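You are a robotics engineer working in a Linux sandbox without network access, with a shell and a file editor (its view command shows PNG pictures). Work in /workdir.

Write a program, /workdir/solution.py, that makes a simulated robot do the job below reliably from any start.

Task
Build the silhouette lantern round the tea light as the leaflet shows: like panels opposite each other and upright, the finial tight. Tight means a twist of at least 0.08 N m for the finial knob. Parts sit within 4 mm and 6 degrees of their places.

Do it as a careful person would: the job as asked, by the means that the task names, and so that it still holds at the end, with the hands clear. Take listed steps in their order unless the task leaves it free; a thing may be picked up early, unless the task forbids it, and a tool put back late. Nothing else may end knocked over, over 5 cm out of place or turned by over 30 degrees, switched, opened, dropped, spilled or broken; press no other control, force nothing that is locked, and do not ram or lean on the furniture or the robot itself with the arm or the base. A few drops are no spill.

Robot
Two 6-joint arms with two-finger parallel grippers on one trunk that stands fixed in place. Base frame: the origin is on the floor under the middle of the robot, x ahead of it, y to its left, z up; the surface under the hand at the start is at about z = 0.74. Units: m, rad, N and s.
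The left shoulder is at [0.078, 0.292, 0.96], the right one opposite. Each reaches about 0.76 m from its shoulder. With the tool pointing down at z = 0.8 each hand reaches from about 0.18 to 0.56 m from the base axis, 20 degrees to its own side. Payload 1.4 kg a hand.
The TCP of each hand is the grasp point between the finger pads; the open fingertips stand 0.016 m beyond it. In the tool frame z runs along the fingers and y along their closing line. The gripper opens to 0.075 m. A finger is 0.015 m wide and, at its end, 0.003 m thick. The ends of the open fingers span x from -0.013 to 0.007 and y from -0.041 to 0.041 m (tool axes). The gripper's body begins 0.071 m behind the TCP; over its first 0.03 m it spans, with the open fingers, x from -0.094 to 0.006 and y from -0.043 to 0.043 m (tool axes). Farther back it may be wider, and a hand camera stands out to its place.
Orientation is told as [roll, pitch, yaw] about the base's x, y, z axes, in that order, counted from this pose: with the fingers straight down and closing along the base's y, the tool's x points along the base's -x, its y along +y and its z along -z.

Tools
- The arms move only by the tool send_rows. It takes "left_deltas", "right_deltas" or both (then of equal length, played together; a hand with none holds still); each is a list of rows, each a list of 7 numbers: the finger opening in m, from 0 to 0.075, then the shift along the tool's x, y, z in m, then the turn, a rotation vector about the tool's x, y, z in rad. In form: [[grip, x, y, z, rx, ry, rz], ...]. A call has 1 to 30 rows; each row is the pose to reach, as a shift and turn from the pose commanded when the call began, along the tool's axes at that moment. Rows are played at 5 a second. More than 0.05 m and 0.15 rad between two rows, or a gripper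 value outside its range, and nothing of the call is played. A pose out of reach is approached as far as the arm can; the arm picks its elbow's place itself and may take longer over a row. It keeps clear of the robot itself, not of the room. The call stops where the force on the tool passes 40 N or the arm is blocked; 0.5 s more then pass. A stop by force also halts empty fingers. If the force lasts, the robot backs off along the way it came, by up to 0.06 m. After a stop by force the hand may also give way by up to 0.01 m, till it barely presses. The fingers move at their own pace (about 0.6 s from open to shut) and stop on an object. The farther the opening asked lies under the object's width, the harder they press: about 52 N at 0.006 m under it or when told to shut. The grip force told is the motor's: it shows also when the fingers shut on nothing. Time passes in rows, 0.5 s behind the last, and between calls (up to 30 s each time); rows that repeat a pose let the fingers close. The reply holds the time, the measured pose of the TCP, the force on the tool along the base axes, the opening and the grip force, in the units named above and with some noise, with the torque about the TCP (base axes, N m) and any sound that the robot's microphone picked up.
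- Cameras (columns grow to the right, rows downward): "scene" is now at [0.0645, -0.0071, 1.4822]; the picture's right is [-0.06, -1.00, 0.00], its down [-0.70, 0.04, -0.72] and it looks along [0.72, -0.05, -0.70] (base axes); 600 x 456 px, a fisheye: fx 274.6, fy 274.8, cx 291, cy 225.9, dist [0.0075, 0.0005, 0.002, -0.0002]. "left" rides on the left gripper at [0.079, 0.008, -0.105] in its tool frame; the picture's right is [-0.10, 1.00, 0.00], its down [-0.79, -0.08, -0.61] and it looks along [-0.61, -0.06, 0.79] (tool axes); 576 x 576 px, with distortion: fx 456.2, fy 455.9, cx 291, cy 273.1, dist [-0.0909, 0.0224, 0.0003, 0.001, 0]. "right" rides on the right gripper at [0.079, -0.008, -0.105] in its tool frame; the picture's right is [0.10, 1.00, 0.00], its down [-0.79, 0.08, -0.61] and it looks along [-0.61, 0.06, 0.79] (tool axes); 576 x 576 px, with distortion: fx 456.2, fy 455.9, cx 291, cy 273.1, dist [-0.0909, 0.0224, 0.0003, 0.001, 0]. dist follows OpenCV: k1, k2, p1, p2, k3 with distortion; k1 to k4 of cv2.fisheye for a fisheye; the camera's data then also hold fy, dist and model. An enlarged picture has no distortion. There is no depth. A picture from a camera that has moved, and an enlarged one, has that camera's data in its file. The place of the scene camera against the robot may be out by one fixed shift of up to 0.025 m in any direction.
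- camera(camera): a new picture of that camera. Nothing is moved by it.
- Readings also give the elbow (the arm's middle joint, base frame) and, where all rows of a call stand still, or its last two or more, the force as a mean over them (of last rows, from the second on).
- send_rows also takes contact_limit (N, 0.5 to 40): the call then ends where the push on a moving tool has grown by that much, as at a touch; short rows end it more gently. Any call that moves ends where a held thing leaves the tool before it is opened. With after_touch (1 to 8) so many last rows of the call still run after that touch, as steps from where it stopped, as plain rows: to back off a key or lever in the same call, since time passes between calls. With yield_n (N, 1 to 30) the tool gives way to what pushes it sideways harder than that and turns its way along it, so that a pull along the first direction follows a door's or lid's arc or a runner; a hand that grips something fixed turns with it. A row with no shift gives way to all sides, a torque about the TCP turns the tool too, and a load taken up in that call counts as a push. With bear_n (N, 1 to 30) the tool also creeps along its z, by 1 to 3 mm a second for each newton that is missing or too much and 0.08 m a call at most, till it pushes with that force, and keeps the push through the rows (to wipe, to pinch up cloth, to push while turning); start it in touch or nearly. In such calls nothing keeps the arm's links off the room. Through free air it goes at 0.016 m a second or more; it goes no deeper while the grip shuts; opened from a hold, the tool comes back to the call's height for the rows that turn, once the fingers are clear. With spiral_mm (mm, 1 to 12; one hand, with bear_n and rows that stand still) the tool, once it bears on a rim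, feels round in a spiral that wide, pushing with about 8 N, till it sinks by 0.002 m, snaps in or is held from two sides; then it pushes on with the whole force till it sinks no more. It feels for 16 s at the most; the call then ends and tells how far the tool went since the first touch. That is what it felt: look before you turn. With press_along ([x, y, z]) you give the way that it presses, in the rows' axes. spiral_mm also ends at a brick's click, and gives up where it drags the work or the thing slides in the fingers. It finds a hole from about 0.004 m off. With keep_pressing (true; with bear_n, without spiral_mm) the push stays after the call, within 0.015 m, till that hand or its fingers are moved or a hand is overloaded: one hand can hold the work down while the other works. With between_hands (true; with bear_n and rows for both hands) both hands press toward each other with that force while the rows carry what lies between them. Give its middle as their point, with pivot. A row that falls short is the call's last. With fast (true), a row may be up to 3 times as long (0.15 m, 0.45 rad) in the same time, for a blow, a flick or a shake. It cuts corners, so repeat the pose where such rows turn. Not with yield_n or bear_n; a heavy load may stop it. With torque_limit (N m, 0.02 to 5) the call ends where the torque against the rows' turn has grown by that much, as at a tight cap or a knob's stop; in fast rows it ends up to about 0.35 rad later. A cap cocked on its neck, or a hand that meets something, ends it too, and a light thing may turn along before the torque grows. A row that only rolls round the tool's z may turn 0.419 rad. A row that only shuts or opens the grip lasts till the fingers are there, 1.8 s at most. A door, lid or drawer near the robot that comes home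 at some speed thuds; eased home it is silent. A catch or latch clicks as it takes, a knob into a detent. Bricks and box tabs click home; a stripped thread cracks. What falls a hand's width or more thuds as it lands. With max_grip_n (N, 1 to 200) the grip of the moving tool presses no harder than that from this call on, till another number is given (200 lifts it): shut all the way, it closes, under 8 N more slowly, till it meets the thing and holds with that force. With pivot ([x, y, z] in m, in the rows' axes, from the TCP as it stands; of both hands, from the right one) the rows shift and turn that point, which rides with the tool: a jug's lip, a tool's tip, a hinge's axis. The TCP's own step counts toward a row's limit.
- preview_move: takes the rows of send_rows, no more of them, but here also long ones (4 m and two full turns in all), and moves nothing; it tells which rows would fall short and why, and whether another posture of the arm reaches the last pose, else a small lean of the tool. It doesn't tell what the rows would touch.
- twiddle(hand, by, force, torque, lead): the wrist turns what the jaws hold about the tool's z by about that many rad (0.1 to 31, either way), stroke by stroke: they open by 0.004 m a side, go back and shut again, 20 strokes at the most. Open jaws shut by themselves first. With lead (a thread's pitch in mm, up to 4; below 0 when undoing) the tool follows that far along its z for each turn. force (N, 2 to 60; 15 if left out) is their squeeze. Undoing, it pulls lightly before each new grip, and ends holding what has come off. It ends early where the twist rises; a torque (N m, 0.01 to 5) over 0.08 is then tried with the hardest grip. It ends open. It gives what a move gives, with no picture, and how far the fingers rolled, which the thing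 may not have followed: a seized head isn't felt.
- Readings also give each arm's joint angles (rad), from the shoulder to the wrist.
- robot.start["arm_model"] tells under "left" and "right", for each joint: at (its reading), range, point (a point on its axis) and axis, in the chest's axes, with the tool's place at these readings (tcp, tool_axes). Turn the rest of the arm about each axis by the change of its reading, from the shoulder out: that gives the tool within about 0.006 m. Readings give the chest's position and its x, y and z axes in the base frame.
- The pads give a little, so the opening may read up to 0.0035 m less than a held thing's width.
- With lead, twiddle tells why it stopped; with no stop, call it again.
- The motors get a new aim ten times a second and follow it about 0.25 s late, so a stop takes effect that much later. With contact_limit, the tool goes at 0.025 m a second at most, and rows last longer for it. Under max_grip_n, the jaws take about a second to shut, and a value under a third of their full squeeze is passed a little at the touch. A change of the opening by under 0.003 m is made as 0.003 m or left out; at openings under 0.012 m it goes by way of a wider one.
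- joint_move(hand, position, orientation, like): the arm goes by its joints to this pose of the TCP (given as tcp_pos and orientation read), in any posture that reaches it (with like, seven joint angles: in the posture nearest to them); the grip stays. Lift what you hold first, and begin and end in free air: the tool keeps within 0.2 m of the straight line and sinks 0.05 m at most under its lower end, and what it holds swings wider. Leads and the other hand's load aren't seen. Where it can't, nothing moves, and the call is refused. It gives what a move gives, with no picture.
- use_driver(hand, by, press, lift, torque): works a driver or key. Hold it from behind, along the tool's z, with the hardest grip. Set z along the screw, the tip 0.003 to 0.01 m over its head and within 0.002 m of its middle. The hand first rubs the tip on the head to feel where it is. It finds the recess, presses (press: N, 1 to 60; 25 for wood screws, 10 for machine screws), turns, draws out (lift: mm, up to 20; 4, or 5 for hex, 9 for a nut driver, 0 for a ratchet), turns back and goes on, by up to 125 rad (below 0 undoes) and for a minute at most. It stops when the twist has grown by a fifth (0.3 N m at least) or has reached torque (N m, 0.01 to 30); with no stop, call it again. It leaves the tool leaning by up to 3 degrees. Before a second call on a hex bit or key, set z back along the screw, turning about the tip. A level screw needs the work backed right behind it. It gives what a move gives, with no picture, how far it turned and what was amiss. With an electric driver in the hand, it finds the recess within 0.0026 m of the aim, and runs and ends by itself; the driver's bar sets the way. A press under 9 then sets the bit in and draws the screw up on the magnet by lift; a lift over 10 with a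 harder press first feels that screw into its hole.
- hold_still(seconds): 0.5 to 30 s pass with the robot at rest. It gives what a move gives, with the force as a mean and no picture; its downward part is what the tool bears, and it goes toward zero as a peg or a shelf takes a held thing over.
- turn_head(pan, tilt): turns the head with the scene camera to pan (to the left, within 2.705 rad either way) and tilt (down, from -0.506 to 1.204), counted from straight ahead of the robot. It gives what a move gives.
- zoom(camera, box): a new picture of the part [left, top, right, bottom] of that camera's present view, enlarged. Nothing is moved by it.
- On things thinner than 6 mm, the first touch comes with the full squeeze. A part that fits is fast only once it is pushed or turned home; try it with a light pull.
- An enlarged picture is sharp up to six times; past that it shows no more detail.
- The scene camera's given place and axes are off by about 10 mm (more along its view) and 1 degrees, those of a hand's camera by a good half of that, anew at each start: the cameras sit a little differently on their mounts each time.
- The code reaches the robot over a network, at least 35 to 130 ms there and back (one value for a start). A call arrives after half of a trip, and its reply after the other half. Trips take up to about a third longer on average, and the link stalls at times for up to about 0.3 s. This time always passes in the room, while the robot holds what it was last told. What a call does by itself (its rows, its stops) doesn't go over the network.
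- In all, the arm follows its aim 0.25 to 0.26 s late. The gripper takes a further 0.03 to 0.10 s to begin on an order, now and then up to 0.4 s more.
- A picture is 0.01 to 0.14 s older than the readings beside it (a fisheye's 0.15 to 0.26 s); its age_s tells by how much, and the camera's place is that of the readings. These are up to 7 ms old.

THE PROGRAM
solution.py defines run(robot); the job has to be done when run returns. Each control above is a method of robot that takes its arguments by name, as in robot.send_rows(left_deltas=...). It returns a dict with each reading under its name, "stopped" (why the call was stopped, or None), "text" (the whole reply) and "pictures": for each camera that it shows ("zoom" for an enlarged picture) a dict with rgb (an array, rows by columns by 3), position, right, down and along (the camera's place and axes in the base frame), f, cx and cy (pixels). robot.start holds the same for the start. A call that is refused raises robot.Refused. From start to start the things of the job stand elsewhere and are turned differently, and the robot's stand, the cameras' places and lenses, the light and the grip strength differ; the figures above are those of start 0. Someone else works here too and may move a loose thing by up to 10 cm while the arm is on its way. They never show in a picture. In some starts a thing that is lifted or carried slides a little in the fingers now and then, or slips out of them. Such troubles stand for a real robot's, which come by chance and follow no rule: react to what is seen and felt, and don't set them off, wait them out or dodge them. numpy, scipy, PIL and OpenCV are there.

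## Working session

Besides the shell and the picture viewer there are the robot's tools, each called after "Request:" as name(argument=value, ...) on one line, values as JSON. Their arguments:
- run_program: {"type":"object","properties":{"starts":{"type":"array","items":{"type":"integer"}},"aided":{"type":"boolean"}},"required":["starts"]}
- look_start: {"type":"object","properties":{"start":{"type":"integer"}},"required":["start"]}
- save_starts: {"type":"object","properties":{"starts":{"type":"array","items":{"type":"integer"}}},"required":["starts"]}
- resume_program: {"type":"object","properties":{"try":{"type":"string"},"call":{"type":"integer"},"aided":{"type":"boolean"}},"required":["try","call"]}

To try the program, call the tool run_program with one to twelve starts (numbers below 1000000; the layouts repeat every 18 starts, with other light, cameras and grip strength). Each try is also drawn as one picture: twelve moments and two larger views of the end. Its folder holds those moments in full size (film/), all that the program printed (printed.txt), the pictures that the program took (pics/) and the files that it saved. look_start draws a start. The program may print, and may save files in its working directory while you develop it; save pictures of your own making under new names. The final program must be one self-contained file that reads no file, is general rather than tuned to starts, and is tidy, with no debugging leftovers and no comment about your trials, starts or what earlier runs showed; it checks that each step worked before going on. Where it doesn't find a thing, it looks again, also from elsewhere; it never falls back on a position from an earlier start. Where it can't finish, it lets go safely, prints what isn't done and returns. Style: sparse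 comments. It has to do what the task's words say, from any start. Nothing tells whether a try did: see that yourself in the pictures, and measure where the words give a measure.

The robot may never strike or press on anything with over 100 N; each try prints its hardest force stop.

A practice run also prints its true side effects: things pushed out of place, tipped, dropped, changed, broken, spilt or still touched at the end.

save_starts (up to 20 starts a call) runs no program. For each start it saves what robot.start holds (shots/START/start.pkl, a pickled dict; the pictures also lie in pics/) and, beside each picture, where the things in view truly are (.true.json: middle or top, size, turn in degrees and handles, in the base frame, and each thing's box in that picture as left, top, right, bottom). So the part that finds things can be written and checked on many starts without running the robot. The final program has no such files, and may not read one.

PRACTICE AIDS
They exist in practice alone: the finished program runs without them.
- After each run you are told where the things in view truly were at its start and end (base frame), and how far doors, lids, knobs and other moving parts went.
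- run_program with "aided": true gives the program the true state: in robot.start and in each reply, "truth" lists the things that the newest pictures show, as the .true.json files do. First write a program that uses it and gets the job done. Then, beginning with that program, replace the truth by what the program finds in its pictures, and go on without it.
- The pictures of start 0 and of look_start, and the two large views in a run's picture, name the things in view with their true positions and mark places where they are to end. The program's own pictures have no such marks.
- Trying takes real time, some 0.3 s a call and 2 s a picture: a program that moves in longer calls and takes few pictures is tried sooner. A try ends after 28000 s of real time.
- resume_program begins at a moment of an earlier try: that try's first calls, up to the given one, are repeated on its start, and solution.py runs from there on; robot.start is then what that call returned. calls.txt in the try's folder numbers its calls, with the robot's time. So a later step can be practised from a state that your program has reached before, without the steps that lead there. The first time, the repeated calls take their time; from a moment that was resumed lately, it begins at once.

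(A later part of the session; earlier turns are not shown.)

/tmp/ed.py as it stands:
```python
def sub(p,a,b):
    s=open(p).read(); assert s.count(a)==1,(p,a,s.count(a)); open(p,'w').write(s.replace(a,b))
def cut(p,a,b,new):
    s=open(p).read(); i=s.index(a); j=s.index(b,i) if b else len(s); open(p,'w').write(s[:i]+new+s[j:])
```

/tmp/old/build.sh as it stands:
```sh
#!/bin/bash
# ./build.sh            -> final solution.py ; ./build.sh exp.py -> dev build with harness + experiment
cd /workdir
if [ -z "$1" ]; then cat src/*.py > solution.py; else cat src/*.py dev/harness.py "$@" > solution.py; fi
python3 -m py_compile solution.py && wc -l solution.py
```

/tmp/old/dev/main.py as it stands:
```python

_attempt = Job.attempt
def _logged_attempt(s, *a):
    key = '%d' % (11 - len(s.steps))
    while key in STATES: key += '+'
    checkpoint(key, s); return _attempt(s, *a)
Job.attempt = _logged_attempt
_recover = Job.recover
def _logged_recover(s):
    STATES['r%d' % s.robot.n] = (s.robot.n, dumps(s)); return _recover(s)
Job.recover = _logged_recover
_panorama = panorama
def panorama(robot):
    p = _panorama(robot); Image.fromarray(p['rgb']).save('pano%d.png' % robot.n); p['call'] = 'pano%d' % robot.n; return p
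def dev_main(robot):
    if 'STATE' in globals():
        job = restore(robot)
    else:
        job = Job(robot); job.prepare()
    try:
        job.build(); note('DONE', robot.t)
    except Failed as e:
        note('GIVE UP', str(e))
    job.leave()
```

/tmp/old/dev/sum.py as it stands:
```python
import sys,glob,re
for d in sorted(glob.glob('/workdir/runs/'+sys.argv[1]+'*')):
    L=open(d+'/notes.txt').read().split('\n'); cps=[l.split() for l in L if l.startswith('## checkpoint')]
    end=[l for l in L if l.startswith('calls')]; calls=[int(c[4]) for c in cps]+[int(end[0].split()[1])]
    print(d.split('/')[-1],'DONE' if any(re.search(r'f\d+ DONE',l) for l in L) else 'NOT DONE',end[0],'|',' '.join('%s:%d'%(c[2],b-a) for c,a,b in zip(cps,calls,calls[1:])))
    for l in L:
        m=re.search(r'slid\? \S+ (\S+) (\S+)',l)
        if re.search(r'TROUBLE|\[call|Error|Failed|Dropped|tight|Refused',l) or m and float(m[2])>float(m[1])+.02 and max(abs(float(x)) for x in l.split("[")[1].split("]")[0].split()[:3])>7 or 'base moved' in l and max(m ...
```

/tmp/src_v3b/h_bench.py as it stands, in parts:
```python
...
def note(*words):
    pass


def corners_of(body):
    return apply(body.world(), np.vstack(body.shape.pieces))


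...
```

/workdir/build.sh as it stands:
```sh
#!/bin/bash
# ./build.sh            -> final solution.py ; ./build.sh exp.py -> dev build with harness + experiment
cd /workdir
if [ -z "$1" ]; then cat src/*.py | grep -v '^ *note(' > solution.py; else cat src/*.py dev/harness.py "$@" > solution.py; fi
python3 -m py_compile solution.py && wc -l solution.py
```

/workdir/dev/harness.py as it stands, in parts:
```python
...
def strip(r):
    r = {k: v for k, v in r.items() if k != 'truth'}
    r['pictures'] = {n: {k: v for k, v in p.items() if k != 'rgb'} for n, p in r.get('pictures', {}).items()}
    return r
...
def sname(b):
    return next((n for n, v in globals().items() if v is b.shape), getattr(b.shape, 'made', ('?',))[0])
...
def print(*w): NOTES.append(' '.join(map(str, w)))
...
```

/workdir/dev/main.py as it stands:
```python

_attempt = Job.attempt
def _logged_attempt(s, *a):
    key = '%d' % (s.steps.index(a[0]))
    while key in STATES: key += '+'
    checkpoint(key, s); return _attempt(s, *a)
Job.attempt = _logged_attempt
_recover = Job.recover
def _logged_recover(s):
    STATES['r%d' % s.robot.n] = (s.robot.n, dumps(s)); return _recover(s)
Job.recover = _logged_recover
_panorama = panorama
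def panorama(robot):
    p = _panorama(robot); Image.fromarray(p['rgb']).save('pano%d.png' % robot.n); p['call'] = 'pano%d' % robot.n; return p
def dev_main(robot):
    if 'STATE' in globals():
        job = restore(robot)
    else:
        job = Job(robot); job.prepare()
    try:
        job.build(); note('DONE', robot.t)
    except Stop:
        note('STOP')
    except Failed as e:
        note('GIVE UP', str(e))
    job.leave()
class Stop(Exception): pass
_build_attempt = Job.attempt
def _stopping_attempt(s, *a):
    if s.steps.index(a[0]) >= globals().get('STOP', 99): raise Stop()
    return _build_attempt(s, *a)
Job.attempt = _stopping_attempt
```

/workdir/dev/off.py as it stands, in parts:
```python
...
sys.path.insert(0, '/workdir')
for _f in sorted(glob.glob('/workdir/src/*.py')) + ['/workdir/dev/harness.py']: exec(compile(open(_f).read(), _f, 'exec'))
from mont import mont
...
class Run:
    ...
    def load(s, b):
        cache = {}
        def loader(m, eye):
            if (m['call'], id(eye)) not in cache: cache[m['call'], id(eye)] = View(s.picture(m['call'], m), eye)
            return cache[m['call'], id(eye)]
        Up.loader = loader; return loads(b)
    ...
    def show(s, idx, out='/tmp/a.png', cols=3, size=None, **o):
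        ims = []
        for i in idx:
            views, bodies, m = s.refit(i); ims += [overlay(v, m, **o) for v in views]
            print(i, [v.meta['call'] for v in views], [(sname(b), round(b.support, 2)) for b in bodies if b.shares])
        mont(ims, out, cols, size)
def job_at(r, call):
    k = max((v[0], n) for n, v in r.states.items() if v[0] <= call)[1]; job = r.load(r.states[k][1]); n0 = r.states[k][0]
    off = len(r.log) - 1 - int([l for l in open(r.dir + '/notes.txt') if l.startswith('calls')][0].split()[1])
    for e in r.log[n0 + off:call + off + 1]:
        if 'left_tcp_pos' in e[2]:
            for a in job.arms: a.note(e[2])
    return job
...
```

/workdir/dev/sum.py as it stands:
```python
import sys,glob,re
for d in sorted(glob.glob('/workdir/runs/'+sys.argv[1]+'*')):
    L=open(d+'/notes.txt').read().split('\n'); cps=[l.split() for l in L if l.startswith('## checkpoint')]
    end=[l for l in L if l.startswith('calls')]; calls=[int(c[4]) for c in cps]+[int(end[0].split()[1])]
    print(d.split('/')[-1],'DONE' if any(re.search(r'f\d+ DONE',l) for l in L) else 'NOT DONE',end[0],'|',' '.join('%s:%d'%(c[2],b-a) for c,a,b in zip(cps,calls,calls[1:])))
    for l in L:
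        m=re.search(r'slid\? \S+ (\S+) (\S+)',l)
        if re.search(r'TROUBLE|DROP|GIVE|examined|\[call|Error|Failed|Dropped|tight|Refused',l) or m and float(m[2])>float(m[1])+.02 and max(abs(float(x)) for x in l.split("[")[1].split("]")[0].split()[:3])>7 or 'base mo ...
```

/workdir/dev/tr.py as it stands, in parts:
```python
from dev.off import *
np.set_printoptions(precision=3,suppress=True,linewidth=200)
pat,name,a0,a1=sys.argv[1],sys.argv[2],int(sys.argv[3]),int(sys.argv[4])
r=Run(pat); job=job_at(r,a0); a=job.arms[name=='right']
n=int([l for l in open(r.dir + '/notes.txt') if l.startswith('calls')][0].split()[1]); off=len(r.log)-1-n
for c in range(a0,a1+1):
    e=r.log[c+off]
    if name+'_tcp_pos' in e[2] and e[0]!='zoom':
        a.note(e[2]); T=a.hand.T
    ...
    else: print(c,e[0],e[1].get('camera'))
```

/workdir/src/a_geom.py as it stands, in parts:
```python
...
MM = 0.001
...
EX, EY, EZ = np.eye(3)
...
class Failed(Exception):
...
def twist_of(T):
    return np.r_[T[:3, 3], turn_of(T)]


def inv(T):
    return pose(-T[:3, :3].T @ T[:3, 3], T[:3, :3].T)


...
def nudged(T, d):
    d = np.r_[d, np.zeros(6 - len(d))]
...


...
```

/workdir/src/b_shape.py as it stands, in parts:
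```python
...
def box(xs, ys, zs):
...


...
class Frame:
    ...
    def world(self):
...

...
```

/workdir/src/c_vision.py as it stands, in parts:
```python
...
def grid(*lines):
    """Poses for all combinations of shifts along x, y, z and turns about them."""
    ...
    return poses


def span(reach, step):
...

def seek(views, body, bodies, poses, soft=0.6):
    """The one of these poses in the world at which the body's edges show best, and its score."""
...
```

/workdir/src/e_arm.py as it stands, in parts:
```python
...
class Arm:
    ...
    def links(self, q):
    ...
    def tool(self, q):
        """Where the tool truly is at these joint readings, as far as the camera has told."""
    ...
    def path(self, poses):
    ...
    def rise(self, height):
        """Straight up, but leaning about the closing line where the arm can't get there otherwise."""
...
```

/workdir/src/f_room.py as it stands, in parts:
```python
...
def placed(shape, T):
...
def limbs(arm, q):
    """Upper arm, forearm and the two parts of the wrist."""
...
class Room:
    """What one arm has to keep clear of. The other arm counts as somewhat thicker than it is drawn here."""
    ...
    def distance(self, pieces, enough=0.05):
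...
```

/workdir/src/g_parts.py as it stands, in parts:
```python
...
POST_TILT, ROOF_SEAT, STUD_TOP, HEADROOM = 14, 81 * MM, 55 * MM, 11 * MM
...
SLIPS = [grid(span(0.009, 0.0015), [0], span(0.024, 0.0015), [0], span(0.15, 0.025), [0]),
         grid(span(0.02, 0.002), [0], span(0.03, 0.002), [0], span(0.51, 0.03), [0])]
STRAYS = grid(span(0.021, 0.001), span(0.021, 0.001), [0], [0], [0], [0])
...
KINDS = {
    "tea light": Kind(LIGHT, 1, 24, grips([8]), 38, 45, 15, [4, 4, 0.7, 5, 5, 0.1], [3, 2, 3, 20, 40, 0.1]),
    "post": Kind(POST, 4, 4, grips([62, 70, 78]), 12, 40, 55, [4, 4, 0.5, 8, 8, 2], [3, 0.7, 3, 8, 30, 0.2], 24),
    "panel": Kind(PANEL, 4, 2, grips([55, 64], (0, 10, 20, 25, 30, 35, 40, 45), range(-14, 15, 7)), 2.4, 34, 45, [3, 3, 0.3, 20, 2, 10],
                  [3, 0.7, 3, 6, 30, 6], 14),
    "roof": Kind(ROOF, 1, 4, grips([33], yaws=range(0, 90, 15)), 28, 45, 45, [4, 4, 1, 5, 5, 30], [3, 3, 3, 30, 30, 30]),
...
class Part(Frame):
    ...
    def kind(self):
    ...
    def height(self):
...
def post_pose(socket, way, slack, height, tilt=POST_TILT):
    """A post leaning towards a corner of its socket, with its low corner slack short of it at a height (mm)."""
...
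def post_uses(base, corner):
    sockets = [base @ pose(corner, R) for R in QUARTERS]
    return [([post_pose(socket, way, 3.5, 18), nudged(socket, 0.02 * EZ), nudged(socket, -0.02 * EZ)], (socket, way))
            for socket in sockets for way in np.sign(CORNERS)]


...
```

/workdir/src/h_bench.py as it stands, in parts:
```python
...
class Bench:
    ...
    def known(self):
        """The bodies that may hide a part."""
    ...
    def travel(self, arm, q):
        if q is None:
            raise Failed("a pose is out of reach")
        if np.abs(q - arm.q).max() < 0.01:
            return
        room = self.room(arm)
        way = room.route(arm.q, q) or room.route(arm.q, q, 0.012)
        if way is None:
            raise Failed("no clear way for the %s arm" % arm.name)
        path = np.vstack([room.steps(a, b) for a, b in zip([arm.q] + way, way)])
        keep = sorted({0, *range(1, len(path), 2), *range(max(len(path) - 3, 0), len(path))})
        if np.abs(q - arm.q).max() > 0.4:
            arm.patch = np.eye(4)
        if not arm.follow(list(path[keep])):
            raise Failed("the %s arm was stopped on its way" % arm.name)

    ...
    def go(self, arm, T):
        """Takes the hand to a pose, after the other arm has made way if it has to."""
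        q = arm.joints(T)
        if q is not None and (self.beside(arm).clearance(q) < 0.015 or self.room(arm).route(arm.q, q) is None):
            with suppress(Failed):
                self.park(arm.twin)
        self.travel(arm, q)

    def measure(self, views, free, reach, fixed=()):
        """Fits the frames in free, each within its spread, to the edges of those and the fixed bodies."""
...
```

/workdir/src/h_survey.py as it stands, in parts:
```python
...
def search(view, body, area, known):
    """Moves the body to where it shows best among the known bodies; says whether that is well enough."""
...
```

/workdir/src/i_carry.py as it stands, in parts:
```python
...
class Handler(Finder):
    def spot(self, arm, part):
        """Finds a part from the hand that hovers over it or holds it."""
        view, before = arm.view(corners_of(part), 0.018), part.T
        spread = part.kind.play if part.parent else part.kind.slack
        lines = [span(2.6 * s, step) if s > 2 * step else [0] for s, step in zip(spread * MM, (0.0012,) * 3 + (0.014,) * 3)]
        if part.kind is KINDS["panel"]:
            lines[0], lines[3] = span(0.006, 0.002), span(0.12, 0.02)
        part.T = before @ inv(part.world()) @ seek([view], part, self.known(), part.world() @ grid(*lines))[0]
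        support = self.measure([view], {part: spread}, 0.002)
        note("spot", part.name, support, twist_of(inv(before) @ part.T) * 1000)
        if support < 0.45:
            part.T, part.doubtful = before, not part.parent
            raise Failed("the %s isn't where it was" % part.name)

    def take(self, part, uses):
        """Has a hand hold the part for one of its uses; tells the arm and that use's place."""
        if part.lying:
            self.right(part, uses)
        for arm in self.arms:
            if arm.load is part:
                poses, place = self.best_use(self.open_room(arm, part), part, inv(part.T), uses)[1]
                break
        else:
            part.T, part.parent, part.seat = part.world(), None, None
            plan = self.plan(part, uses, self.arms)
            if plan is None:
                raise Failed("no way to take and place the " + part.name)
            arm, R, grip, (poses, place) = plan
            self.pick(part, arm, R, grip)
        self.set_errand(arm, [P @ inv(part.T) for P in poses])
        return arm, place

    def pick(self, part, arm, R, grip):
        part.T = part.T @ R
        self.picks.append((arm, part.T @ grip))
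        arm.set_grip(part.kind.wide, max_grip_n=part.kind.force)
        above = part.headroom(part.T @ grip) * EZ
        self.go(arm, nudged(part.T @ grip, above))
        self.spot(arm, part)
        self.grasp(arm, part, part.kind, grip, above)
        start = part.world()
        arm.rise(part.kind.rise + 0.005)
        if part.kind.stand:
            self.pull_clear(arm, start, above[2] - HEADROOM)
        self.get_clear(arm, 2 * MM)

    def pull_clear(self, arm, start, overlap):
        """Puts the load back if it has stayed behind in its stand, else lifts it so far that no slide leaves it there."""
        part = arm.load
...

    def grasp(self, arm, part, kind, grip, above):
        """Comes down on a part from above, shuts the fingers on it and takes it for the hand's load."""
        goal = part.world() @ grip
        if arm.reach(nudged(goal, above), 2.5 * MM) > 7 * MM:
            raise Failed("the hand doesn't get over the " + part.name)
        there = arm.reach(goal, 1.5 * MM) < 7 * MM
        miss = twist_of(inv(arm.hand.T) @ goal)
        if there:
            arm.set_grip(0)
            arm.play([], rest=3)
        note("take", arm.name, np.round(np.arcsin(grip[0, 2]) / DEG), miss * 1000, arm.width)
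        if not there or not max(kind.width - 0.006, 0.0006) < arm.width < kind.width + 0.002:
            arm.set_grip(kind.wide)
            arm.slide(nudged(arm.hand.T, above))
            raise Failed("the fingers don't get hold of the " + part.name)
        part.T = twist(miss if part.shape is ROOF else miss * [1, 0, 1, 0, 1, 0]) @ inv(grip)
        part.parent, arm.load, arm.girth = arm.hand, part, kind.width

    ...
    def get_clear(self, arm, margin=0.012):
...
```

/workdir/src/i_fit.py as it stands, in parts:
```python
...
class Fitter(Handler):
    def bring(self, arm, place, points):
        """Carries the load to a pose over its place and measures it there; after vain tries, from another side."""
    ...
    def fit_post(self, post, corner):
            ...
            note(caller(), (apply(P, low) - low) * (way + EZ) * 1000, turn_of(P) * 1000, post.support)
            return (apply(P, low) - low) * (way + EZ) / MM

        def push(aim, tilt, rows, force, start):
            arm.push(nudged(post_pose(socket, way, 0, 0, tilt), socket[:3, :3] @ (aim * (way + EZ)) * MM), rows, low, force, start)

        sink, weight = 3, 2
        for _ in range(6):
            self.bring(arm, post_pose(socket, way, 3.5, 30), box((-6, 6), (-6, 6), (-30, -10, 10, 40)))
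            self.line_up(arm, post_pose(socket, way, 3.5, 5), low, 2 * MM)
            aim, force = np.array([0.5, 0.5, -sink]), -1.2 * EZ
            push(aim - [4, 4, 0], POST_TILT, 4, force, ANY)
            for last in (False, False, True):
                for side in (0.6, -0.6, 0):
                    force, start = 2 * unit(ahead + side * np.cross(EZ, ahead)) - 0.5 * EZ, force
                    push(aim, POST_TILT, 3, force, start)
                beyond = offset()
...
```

View /tmp/a.png

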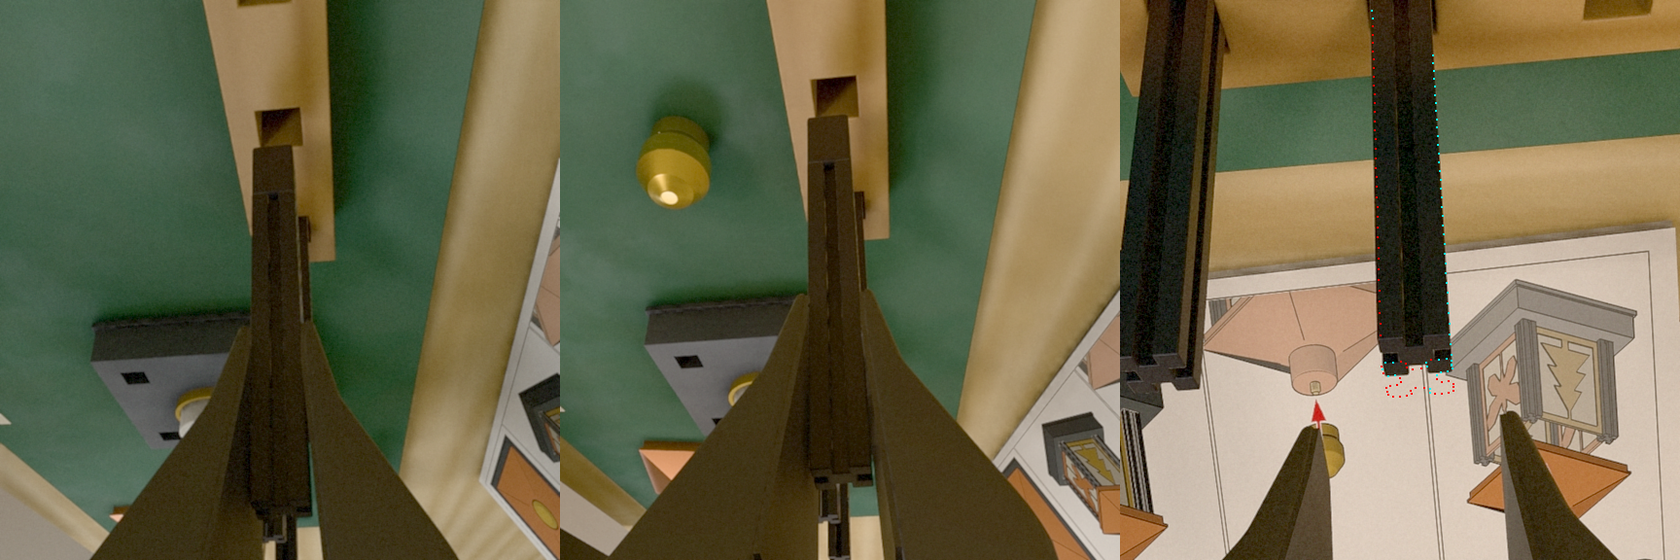

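```bash
cd /workdir && cat > /tmp/t.py <<'EOF'
from dev.off import *
r=Run('037_start123')
r.show([84,85,86,87,89,91],'/tmp/a.png',cols=3,size=520)
EOF
PYTHONPATH=/workdir OMP_NUM_THREADS=1 python3 /tmp/t.py;  PYTHONPATH=/workdir OMP_NUM_THREADS=1 python3 dev/tr.py 037_start123 right 215 232 | cut -c1-150; grep "leant" runs/037_start123/*.txt | grep -v notes | head -3 | cut -c1-250; ls runs/037_start123/film | head -20
```

```text
84 [215] [('POST', np.float64(0.91))]
85 [218] [('POST', np.float64(0.64))]
86 [224] [('POST', np.float64(0.14))]
87 [224] [('POST', np.float64(0.09))]
89 [253] [('POST', np.float64(0.65))]
91 [257] [('POST', np.float64(0.13))]
215 zoom left
216 send 0 [ 0.263 -0.447  1.002] z [ 0.027 -0.02  -0.999] F [ 1.3 -0.9 -0.3] M [-0.04 -0.02  0.03] 0.0749 0.2 None
217 send 0 [ 0.263 -0.447  1.002] z [ 0.027 -0.02  -0.999] F [ 1.8 -0.6 -0.6] M [-0.02  0.    0.04] 0.0749 0.0 None
218 zoom left
219 send 1 [ 0.263 -0.447  1.002] z [ 0.029 -0.02  -0.999] F [ 2.8 -1.6  0.2] M [-0.04 -0.01  0.03] 0.0301 0.0 None
220 send 23 [ 0.302 -0.151  0.903] z [-0.13   0.974 -0.188] F [ 0.8 -0.4  6. ] M [-0.07 -0.03  0.03] 0.0301 0.0 None
221 send 4 [ 0.303 -0.151  0.904] z [-0.125  0.975 -0.182] F [-0.4  0.3  7.7] M [-0.09 -0.08  0.08] 0.0301 0.5 None
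222 send 4 [ 0.303 -0.151  0.905] z [-0.125  0.975 -0.181] F [0.7 0.7 6.4] M [-0.14 -0.11  0.01] 0.0301 0.0 None
223 send 4 [ 0.304 -0.151  0.905] z [-0.127  0.976 -0.179] F [-0.5  1.1  7.5] M [-0.13 -0.13  0.04] 0.0301 0.2 None
224 zoom right
225 send 0 [ 0.304 -0.15   0.905] z [-0.127  0.976 -0.178] F [0.1 1.  6.8] M [-0.12 -0.11  0.04] 0.0301 0.4 None
226 send 0 [ 0.304 -0.15   0.905] z [-0.127  0.976 -0.178] F [-0.7  0.9  6.7] M [-0.16 -0.11  0.02] 0.0301 0.2 None
227 send 0 [ 0.304 -0.15   0.905] z [-0.127  0.976 -0.177] F [-0.8  1.   7.8] M [-0.18 -0.13  0.03] 0.0301 0.6 None
228 send 0 [ 0.304 -0.15   0.905] z [-0.126  0.976 -0.176] F [0.4 1.1 7.9] M [-0.16 -0.11  0.01] 0.0301 0.5 None
229 send 6 [ 0.305 -0.15   0.925] z [-0.127  0.976 -0.177] F [ 2.6 -0.7 -1.9] M [-0.04  0.    0.03] 0.0301 0.0 None
230 send 5 [ 0.307 -0.151  0.945] z [-0.127  0.976 -0.177] F [-1.2  0.1 -2. ] M [ 0.03  0.   -0.04] 0.0301 0.1 None
231 send 5 [ 0.308 -0.151  0.964] z [-0.124  0.976 -0.178] F [-0.1  0.9 -2.4] M [-0.01 -0.05  0.02] 0.0301 0.0 None
232 send 5 [ 0.308 -0.151  0.983] z [-0.125  0.976 -0.18 ] F [-0.4 -0.3 -2.8] M [ 0.02 -0.05 -0.02] 0.0301 0.0 None
00_0s.png
01_70s.png
02_114s.png
03_164s.png
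04_233s.png
05_312s.png
06_500s.png
07_679s.png
08_886s.png
09_1041s.png
10_1223s.png
11_1392s.png
```

View /tmp/a.png

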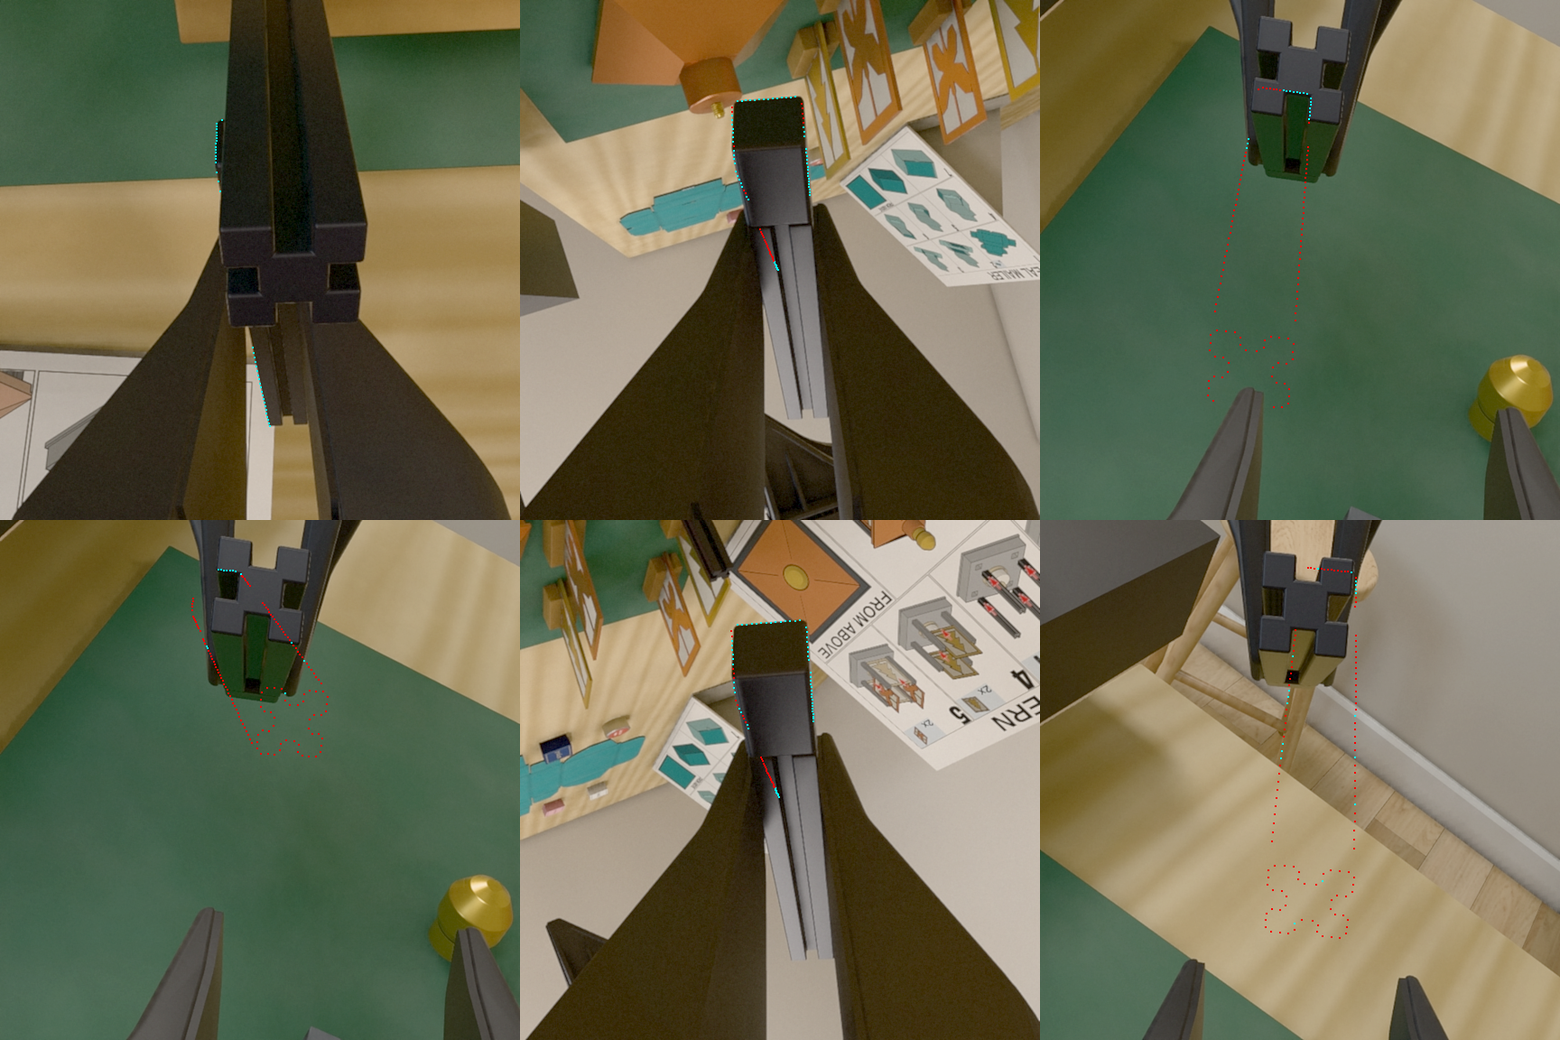

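```bash
cd /workdir && for k in post panel roof "tea light" finial; do echo -n "$k: "; grep -h "spot $k" runs/03[57]*/notes.txt | sed "s/.*spot $k //" | awk '{print $1}' | sort -n | head -14 | tr '\n' ' '; grep -h "spot $k" runs/03[57]*/notes.txt | wc -l; done
cat > /tmp/t.py <<'EOF'
from dev.off import *
r=Run('037_start123'); job=job_at(r,223); a=job.arms[1]
for b in job.things:
    room=Room(a,[b]); print(sname(b), round(1000*room.distance(limbs(a,a.q)[:2])), round(1000*room.distance(limbs(a,a.q)[2:])), round(1000*room.distance(placed(a.hand.shape,a.hand.T))), end=' | ')
print(a.links(a.q)[2].round(3))
EOF
PYTHONPATH=/workdir OMP_NUM_THREADS=1 python3 /tmp/t.py; grep -l leant runs/0[23]*/notes.txt
```

```text
post: 0.44 0.45 0.47 0.61 0.62 0.64 0.64 0.65 0.66 0.68 0.68 0.71 0.76 0.77 77
panel: 0.58 0.7 0.72 0.74 0.76 0.76 0.77 0.77 0.78 0.78 0.79 0.79 0.79 0.79 60
roof: 0.1 0.79 0.8 0.81 0.82 0.85 0.85 0.86 0.86 0.86 0.87 0.87 0.87 0.88 16
tea light: 0.65 0.69 0.7 0.71 0.72 0.72 0.72 0.73 0.73 0.73 0.73 0.73 0.75 0.75 15
finial: 0.76 0.8 0.8 0.83 0.84 0.85 0.86 0.86 0.86 0.87 0.87 0.88 0.89 0.89 15
BASE 50 50 50 | HOLES 50 50 50 | BOARD 50 50 50 | LEAFLET 50 50 50 | POST 50 50 50 | POST 50 50 50 | HOLDER 50 50 50 | HOLDER 50 50 50 | HOLDER 50 50 50 | HOLDER 50 50 50 | RACK 50 50 50 | LIGHT 50 50 50 | ROOF 50 50 11 | POST 50 50 50 | PANEL 50 48 50 | PANEL 50 23 -2 | PANEL 50 -12 20 | PANEL 50 50 50 | FINIAL 50 50 50 | [[ 0.06 -0.3   0.92]
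 [ 0.08 -0.3   0.96]
 [ 0.26 -0.31  1.16]
 [ 0.4  -0.31  0.95]
 [ 0.37 -0.31  0.87]
 [ 0.34 -0.28  0.89]]
runs/021_start43/notes.txt
runs/037_start123/notes.txt
```

```bash
cd /workdir && cat > /tmp/e1.py <<'EOF'
import sys,re; sys.path.insert(0,'/workdir/dev')
from ed import *
S='/workdir/src/'
F=S+'i_carry.py'
cut(F,'''        start = part.world()
        arm.rise(part.kind.rise + 0.005)''','''    def grasp(''','''        arm.rise(part.kind.rise + 0.005)
        if part.kind.stand:
            # So high that the foot is out of its stand however far the part slides.
            arm.rise(above[2] - HEADROOM + part.kind.stand - part.kind.rise)
        self.get_clear(arm, 2 * MM)

''')
cut(F,'    def spot(','    def take(','''    def spot(self, arm, part, enough=0.45):
        """Finds a part from the hand that hovers over it or holds it; if need be, at another height."""
        view, before, start = arm.view(corners_of(part), 0.018), part.T, part.world()
        spread, best = part.kind.play if part.parent else part.kind.slack, (0, before)
        lines = [span(2.6 * s, step) if s > 2 * step else [0] for s, step in zip(spread * MM, (0.0012,) * 3 + (0.014,) * 3)]
        if part.kind is KINDS["panel"]:
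            lines[0], lines[3] = span(0.006, 0.002), span(0.12, 0.02)
        for lines[2] in (lines[2], span(0.006, 0.002)):
            if best[0] < 0.65:
                part.T = before
                part.T = before @ inv(start) @ seek([view], part, self.known(), start @ grid(*lines))[0]
                best = max(best, (self.measure([view], {part: spread}, 0.002), part.T), key=lambda b: b[0])
        support, part.T = best
        note("spot", part.name, support, twist_of(inv(before) @ part.T) * 1000)
        if support < enough:
            part.T, part.doubtful = before, not part.parent
            raise Failed("the %s isn't where it was" % part.name)

''')
sub(F,'''        with suppress(Failed):
            self.spot(giver, part)
''','''        with suppress(Failed):
            self.spot(giver, part, 0.8)
''')
sub(S+'h_bench.py','''        room = self.room(arm)
        way = room.route''','''        if Room(arm, self.things).distance(limbs(arm, q) + placed(arm.hand.shape, arm.tool(q))) < -3 * MM:
            raise Failed("no room for the %s arm" % arm.name)
        room = self.room(arm)
        way = room.route''')
sub(S+'i_fit.py','self.bring(arm, post_pose(socket, way, 3.5, 30), box((-6, 6), (-6, 6), (-30, -10, 10, 40)))','self.bring(arm, post_pose(socket, way, 3.5, 40), box((-6, 6), (-6, 6), (-40, -20, 0, 30)))')
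sub(S+'g_parts.py','''    return [([post_pose(socket, way, 3.5, 18), nudged(socket, 0.02 * EZ), nudged(socket, -0.02 * EZ)], (socket, way))''','''    return [([post_pose(socket, way, 3.5, 40), post_pose(socket, way, 3.5, 5), nudged(socket, -0.02 * EZ)], (socket, way))''')
sub(S+'g_parts.py','grid(span(0.02, 0.002), [0], span(0.03, 0.002), [0], span(0.51, 0.03), [0])]','grid(span(0.02, 0.002), [0], span(0.034, 0.002) - 0.012, [0], span(0.51, 0.03), [0])]')
EOF
python3 /tmp/e1.py; grep -n "arm.rise(above" -B4 -A3 src/i_carry.py
cat > /tmp/t.py <<'EOF'
from dev.off import *
import dev.off as O, re
O.note=print
np.set_printoptions(precision=1,suppress=True)
for d in sorted(glob.glob('runs/03[57]_start*')):
    if not os.path.exists(d+'/notes.txt'): continue
    L=[l for l in open(d+'/notes.txt') if re.search(r'spot (post|panel) 0\.([45]|6[0-4])',l)]
    if not L: continue
    r=Run(os.path.basename(d))
    for l in L:
        print(d[5:],l.strip()); i=int(l.split()[1][1:])-1
        views,bodies,reach,kw=r.load(r.fits[i]); part=kw['pairs'][0][1]; part.spread=None
        h=Handler.__new__(Handler); h.known=lambda: bodies
        class A: view=lambda *a: views[0]
        try: h.spot(A(),part)
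        except Failed: pass
EOF
PYTHONPATH=/workdir OMP_NUM_THREADS=1 python3 /tmp/t.py
```

```text
49-        self.grasp(arm, part, part.kind, grip, above)
50-        arm.rise(part.kind.rise + 0.005)
51-        if part.kind.stand:
52-            # So high that the foot is out of its stand however far the part slides.
53:            arm.rise(above[2] - HEADROOM + part.kind.stand - part.kind.rise)
54-        self.get_clear(arm, 2 * MM)
55-
56-    def grasp(self, arm, part, kind, grip, above):
035_start91 278 f114 spot post 0.64 [ -3.7  -0.8  11.3  16.6   2.5 -10.2]
spot post 0.6890756302521008 [ -0.2  -1.3   3.6  13.2   3.8 -12.3]
035_start93 93 f44 spot post 0.47 [ 5.7  5.6  0.3 13.8  1.3 -0.3]
spot post 0.6475409836065574 [-10.5   3.    3.3  25.6  11.8   0.1]
035_start94 133 f61 spot post 0.62 [ 2.4  0.4 -0.6  5.7 -6.8 -0.8]
spot post 0.8559322033898306 [ 1.6  0.4 -5.9  4.4 -8.1 -0.2]
037_start118 169 f79 spot post 0.44 [ 1.9  2.1  1.6  2.5 12.   1.7]
spot post 0.9159663865546218 [-6.5  1.  -1.2  4.8  4.9  2.5]
037_start118 228 f102 spot post 0.45 [4.  2.1 1.  1.4 9.7 1.2]
spot post 0.5416666666666666 [-1.1  1.2 -4.2  6.7  0.3  1.3]
037_start118 314 f154 spot panel 0.58 [  3.3  -6.    0.  -14.1  -0.3 -16.1]
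spot panel 0.5810055865921788 [ -0.7  -0.    0.    5.9  -0.1 -16.1]
037_start121 138 f61 spot post 0.61 [ 0.7  5.5  1.1 17.9 14.4  1.6]
spot post 0.6086956521739131 [-2.9  1.9  1.1 17.9 14.4  1.6]
037_start123 218 f86 spot post 0.64 [ -0.2   0.9   1.6 483.7 -13.9  -0.4]
spot post 0.6774193548387096 [ -0.    2.3  -2.2 193.2 -16.3   0.8]
```

```bash
cd /workdir && ./build.sh dev/main.py
```

```text
2629 solution.py
```

Request:
run_program(starts=[124,125,126,127,128,129])

```text
start 124: the program ran to its end; ended at 1629 s after 877 calls; force stops 0; side effects: none; picture: runs/038_start124/film.png
truly, at the start (base frame, m): battery tea light middle [0.355, 0.118, 0.766], turned -174.0 degrees; corner post middle [0.527, 0.248, 0.803], turned -90.0 degrees; corner post middle [0.527, 0.203, 0.803], turned -90.0 degrees; corner post middle [0.527, 0.158, 0.803], turned -90.0 degrees; corner post middle [0.527, 0.113, 0.803], turned -90.0 degrees; fir tree panel middle [0.555, -0.17, 0.792], turned -90.0 degrees; butterfly panel middle [0.555, -0.27, 0.792], turned -90.0 degrees; fir tree panel middle [0.465, -0.27, 0.792], turned -90.0 degrees; butterfly panel middle [0.465, -0.17, 0.792], turned -90.0 degrees; lantern roof middle [0.389, -0.175, 0.776], turned 174.0 degrees; finial knob middle [0.394, 0.24, 0.764], turned 71.0 degrees; pendant box middle [0.472, -0.71, 0.749], turned -86.0 degrees; wax tin middle [0.562, -0.71, 0.748], turned -90.0 degrees
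truly, at the end (base frame, m): corner post middle [0.508, 0.017, 0.809], turned 0.0 degrees; corner post middle [0.436, -0.056, 0.809], turned -90.0 degrees; corner post middle [0.436, 0.017, 0.809], turned -90.0 degrees; fir tree panel middle [0.436, -0.019, 0.818], turned -90.0 degrees; lantern roof middle [0.473, -0.019, 0.883], turned -180.0 degrees; finial knob middle [0.473, -0.019, 0.92], turned 95.0 degrees; pendant box middle [0.472, -0.71, 0.749], turned -86.0 degrees
 875 f455 DONE 1617.6

start 125: the program ran to its end; ended at 1091 s after 659 calls; force stops 0; side effects: none; picture: runs/038_start125/film.png
truly, at the start (base frame, m): battery tea light middle [0.279, 0.329, 0.766], turned 41.0 degrees; corner post middle [0.427, 0.298, 0.803], turned -90.0 degrees; corner post middle [0.427, 0.253, 0.803], turned -90.0 degrees; corner post middle [0.427, 0.208, 0.803], turned -90.0 degrees; corner post middle [0.427, 0.163, 0.803], turned -90.0 degrees; fir tree panel middle [0.455, -0.12, 0.792], turned -90.0 degrees; butterfly panel middle [0.455, -0.22, 0.792], turned -90.0 degrees; fir tree panel middle [0.365, -0.22, 0.792], turned -90.0 degrees; butterfly panel middle [0.365, -0.12, 0.792], turned -90.0 degrees; lantern roof middle [0.291, -0.186, 0.776], turned 87.0 degrees; finial knob middle [0.232, 0.023, 0.764], turned 174.0 degrees; lantern base middle [0.372, 0.03, 0.765], turned -90.0 degrees; green job board middle [0.342, 0.03, 0.756], turned -90.0 degrees; pendant box middle [0.372, -0.66, 0.749], turned -86.0 degrees; wax tin middle [0.462, -0.66, 0.748], turned -90.0 degrees; lantern leaflet middle [0.644, -0.054, 0.873], turned -97.0 degrees
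truly, at the end (base frame, m): battery tea light middle [0.372, 0.03, 0.792], turned -95.0 degrees; corner post middle [0.408, -0.006, 0.809], turned 179.0 degrees; corner post middle [0.408, 0.067, 0.809], turned 180.0 degrees; corner post middle [0.336, -0.006, 0.809], turned 90.0 degrees; corner post middle [0.336, 0.066, 0.809], turned -90.0 degrees; fir tree panel middle [0.408, 0.03, 0.818], turned -90.0 degrees; butterfly panel middle [0.372, 0.067, 0.818], turned 180.0 degrees; fir tree panel middle [0.336, 0.031, 0.818], turned -90.0 degrees; butterfly panel middle [0.372, -0.006, 0.818], turned 180.0 degrees; lantern roof middle [0.371, 0.031, 0.883], turned 90.0 degrees; finial knob middle [0.371, 0.031, 0.92], turned -89.0 degrees; pendant box middle [0.372, -0.66, 0.749], turned -86.0 degrees; wax tin middle [0.462, -0.66, 0.748], turned -90.0 degrees
 657 f425 DONE 1078.8

start 126: the program ran to its end; ended at 1119 s after 619 calls; force stops 0; side effects: none; picture: runs/038_start126/film.png
truly, at the start (base frame, m): battery tea light middle [0.37, 0.319, 0.766], turned 70.0 degrees; corner post middle [0.427, 0.297, 0.803], turned -90.0 degrees; corner post middle [0.427, 0.252, 0.803], turned -90.0 degrees; corner post middle [0.427, 0.207, 0.803], turned -90.0 degrees; corner post middle [0.427, 0.162, 0.803], turned -90.0 degrees; fir tree panel middle [0.455, -0.12, 0.792], turned -90.0 degrees; butterfly panel middle [0.455, -0.22, 0.792], turned -90.0 degrees; fir tree panel middle [0.365, -0.22, 0.792], turned -90.0 degrees; butterfly panel middle [0.365, -0.12, 0.792], turned -90.0 degrees; lantern roof middle [0.279, -0.175, 0.776], turned 60.0 degrees; finial knob middle [0.251, 0.195, 0.764], turned 125.0 degrees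; lantern base middle [0.372, 0.03, 0.765], turned -90.0 degrees; pendant box middle [0.372, -0.66, 0.749], turned -86.0 degrees; green job board middle [0.342, 0.03, 0.756], turned -90.0 degrees; wax tin middle [0.462, -0.66, 0.748], turned -90.0 degrees
truly, at the end (base frame, m): battery tea light middle [0.373, 0.03, 0.792], turned 111.0 degrees; corner post middle [0.408, -0.006, 0.809], turned 179.0 degrees; corner post middle [0.408, 0.066, 0.809], turned 180.0 degrees; corner post middle [0.335, -0.006, 0.809], turned 89.0 degrees; corner post middle [0.336, 0.066, 0.809], turned -91.0 degrees; fir tree panel middle [0.336, 0.031, 0.818], turned -91.0 degrees; butterfly panel middle [0.371, -0.006, 0.818], turned 179.0 degrees; lantern roof middle [0.371, 0.03, 0.883], turned 0.0 degrees; finial knob middle [0.371, 0.03, 0.92], turned 179.0 degrees; pendant box middle [0.372, -0.66, 0.749], turned -86.0 degrees; wax tin middle [0.462, -0.66, 0.748], turned -90.0 degrees
 617 f358 DONE 1107.2

start 127: the program ran to its end; ended at 1090 s after 634 calls; force stops 0; side effects: none; picture: runs/038_start127/film.png
truly, at the start (base frame, m): battery tea light middle [0.335, 0.122, 0.766], turned 175.0 degrees; corner post middle [0.477, 0.297, 0.803], turned -90.0 degrees; corner post middle [0.477, 0.252, 0.803], turned -90.0 degrees; corner post middle [0.477, 0.207, 0.803], turned -90.0 degrees; corner post middle [0.477, 0.162, 0.803], turned -90.0 degrees; fir tree panel middle [0.505, -0.12, 0.792], turned -90.0 degrees; butterfly panel middle [0.505, -0.22, 0.792], turned -90.0 degrees; fir tree panel middle [0.415, -0.22, 0.792], turned -90.0 degrees; butterfly panel middle [0.415, -0.12, 0.792], turned -90.0 degrees; lantern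 roof middle [0.316, -0.115, 0.776], turned 6.0 degrees; finial knob middle [0.283, 0.01, 0.764], turned 174.0 degrees; pendant box middle [0.422, -0.66, 0.749], turned -86.0 degrees; wax tin middle [0.512, -0.66, 0.748], turned -90.0 degrees
truly, at the end (base frame, m): corner post middle [0.458, -0.006, 0.809], turned 89.0 degrees; corner post middle [0.385, -0.006, 0.809], turned 89.0 degrees; corner post middle [0.386, 0.066, 0.809], turned 0.0 degrees; fir tree panel middle [0.385, 0.03, 0.818], turned -91.0 degrees; butterfly panel middle [0.421, -0.006, 0.818], turned 179.0 degrees; lantern roof middle [0.422, 0.03, 0.883], turned -1.0 degrees; finial knob middle [0.422, 0.03, 0.92], turned -132.0 degrees; pendant box middle [0.422, -0.66, 0.749], turned -86.0 degrees; wax tin middle [0.512, -0.66, 0.748], turned -90.0 degrees
 632 f403 DONE 1079.7

start 128: the program ran to its end; ended at 1240 s after 729 calls; force stops 0; side effects: none; picture: runs/038_start128/film.png
truly, at the start (base frame, m): battery tea light middle [0.358, 0.041, 0.766], turned -167.0 degrees; corner post middle [0.527, 0.297, 0.803], turned -90.0 degrees; corner post middle [0.527, 0.252, 0.803], turned -90.0 degrees; corner post middle [0.527, 0.207, 0.803], turned -90.0 degrees; corner post middle [0.527, 0.162, 0.803], turned -90.0 degrees; fir tree panel middle [0.555, -0.12, 0.792], turned -90.0 degrees; butterfly panel middle [0.555, -0.22, 0.792], turned -90.0 degrees; fir tree panel middle [0.465, -0.22, 0.792], turned -90.0 degrees; butterfly panel middle [0.465, -0.12, 0.792], turned -90.0 degrees; lantern roof middle [0.376, -0.211, 0.776], turned 66.0 degrees; finial knob middle [0.487, 0.244, 0.764], turned -68.0 degrees; pendant box middle [0.472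, -0.66, 0.749], turned -86.0 degrees
truly, at the end (base frame, m): corner post middle [0.507, -0.006, 0.809], turned -91.0 degrees; corner post middle [0.435, -0.006, 0.809], turned -91.0 degrees; corner post middle [0.436, 0.066, 0.809], turned 179.0 degrees; fir tree panel middle [0.436, 0.031, 0.818], turned -90.0 degrees; butterfly panel middle [0.471, -0.006, 0.818], turned 179.0 degrees; lantern roof middle [0.471, 0.03, 0.883], turned 89.0 degrees; finial knob middle [0.471, 0.03, 0.92], turned -58.0 degrees; pendant box middle [0.472, -0.66, 0.749], turned -86.0 degrees
 727 f474 DONE 1227.8

start 129: the program ran to its end; ended at 1090 s after 649 calls; force stops 0; side effects: none; picture: runs/038_start129/film.png
truly, at the start (base frame, m): battery tea light middle [0.337, 0.4, 0.766], turned -70.0 degrees; corner post middle [0.427, 0.347, 0.803], turned -90.0 degrees; corner post middle [0.427, 0.302, 0.803], turned -90.0 degrees; corner post middle [0.427, 0.257, 0.803], turned -90.0 degrees; corner post middle [0.427, 0.212, 0.803], turned -90.0 degrees; fir tree panel middle [0.455, -0.07, 0.792], turned -90.0 degrees; butterfly panel middle [0.455, -0.17, 0.792], turned -90.0 degrees; fir tree panel middle [0.365, -0.17, 0.792], turned -90.0 degrees; butterfly panel middle [0.365, -0.07, 0.792], turned -90.0 degrees; lantern roof middle [0.28, -0.055, 0.776], turned -179.0 degrees; finial knob middle [0.263, 0.059, 0.764], turned -65.0 degrees; pendant box middle [0.372, -0.61, 0.749], turned -86.0 degrees; wax tin middle [0.462, -0.61, 0.748], turned -90.0 degrees
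truly, at the end (base frame, m): battery tea light middle [0.371, 0.08, 0.792], turned 169.0 degrees; corner post middle [0.408, 0.044, 0.809], turned 180.0 degrees; corner post middle [0.408, 0.116, 0.809], turned 180.0 degrees; corner post middle [0.336, 0.044, 0.809], turned 90.0 degrees; corner post middle [0.336, 0.116, 0.809], turned 179.0 degrees; fir tree panel middle [0.336, 0.081, 0.818], turned -91.0 degrees; butterfly panel middle [0.371, 0.044, 0.818], turned 179.0 degrees; lantern roof middle [0.371, 0.079, 0.883], turned 180.0 degrees; finial knob middle [0.371, 0.079, 0.92], turned 64.0 degrees; pendant box middle [0.372, -0.61, 0.749], turned -86.0 degrees; wax tin middle [0.462, -0.61, 0.748], turned -90.0 degrees; green job board middle [0.342, 0.08, 0.756], turned -90.0 degrees; lantern base middle [0.372, 0.08, 0.765], turned -90.0 degrees
 647 f406 DONE 1077.6
```

```bash
cd /workdir; python3 dev/sum.py 038 | cut -c1-220
```

```text
038_start124 DONE calls 877 cpu 358 fits 455 | 0:33 1:32 2:36 3:31 3+:50 3++:43 3+++:53 3++++:76 4:34 5:48 6:34 7:42 8:44 9:39 10:219
       [call 177 send_rows] stopped in row 11 (left hand): the held thing left the tool; the commanded pose is now the measured one | stopped in row 11 (left hand): the held thing left the tool; the commanded pose is now
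     177 f76 TROUBLE the post has slipped out of the fingers
     216 f80 examined post [np.float64(0.6), np.float64(0.61)] [-74.4  65.8 -31.3] -0.0093
     222 f84 examined post [np.float64(0.59), np.float64(0.6)] [ 17.8 121.8 -29.6] -0.0103
     231 f86 TROUBLE the fingers don't get hold of the post
     265 f90 examined post [np.float64(0.68), np.float64(0.81)] [-74.   69.1 -31.7] -0.0189
     274 f91 TROUBLE the fingers don't get hold of the post
     308 f95 examined post [np.float64(0.74), np.float64(0.58)] [-74.9  65.7 -27.8] -0.0176
     314 f99 examined post [np.float64(0.62), np.float64(0.63)] [ 20.4 119.5 -36.9] -0.0593
     325 f100 TROUBLE the fingers don't get hold of the post
     362 f104 examined post [np.float64(0.72), np.float64(0.61)] [-73.7  68.9 -27.7] -0.0131
     368 f108 examined post [np.float64(0.63), np.float64(0.69)] [-74.7  64.4 -28.2] 0.0072
     864 f437 tight [0.   0.   0.07 0.1  0.19 0.24] 0.06
038_start125 DONE calls 659 cpu 171 fits 425 | 0:26 1:42 2:32 3:34 4:32 5:38 6:42 7:48 8:45 9:25 10:19 10+:214
     430 f253 TROUBLE the finial isn't where it was
     454 f257 examined finial [np.float64(0.83), np.float64(0.79)] [-85.8 -87.6 -26.7] 1.0
     646 f407 tight [0.   0.   0.23 0.29] 0.065
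038_start126 DONE calls 619 cpu 196 fits 358 | 0:16 0+:36 1:31 2:32 3:32 4:32 5:41 6:47 7:50 8:47 9:24 10:168
      66 f26 TROUBLE the tea light isn't where it was
      85 f31 examined tea light [np.float64(0.79), np.float64(0.74)] [ 16.2 221.3 -26.1] 1.0
     606 f340 tight [0.   0.   0.24 0.3 ] 0.07
038_start127 DONE calls 634 cpu 165 fits 403 | 0:24 1:42 2:34 3:37 4:36 5:46 6:43 7:58 8:41 9:34 10:176
     621 f385 tight [0.   0.   0.1  0.08 0.14 0.28 0.27] 0.05
038_start128 DONE calls 729 cpu 211 fits 474 | 0:17 0+:38 1:39 2:35 3:35 4:34 5:52 6:43 7:82 8:45 9:32 10:215
      65 f26 TROUBLE the tea light isn't where it was
      88 f30 examined tea light [np.float64(0.78), np.float64(0.71)] [-92.1 -66.  -25.9] 1.0
     716 f456 tight [0.   0.   0.17 0.35 0.28] 0.07
038_start129 DONE calls 649 cpu 174 fits 406 | 0:24 1:33 2:32 3:35 4:32 5:47 6:51 7:88 8:41 9:34 10:170
     636 f388 tight [0.   0.   0.24 0.32] 0.08
```

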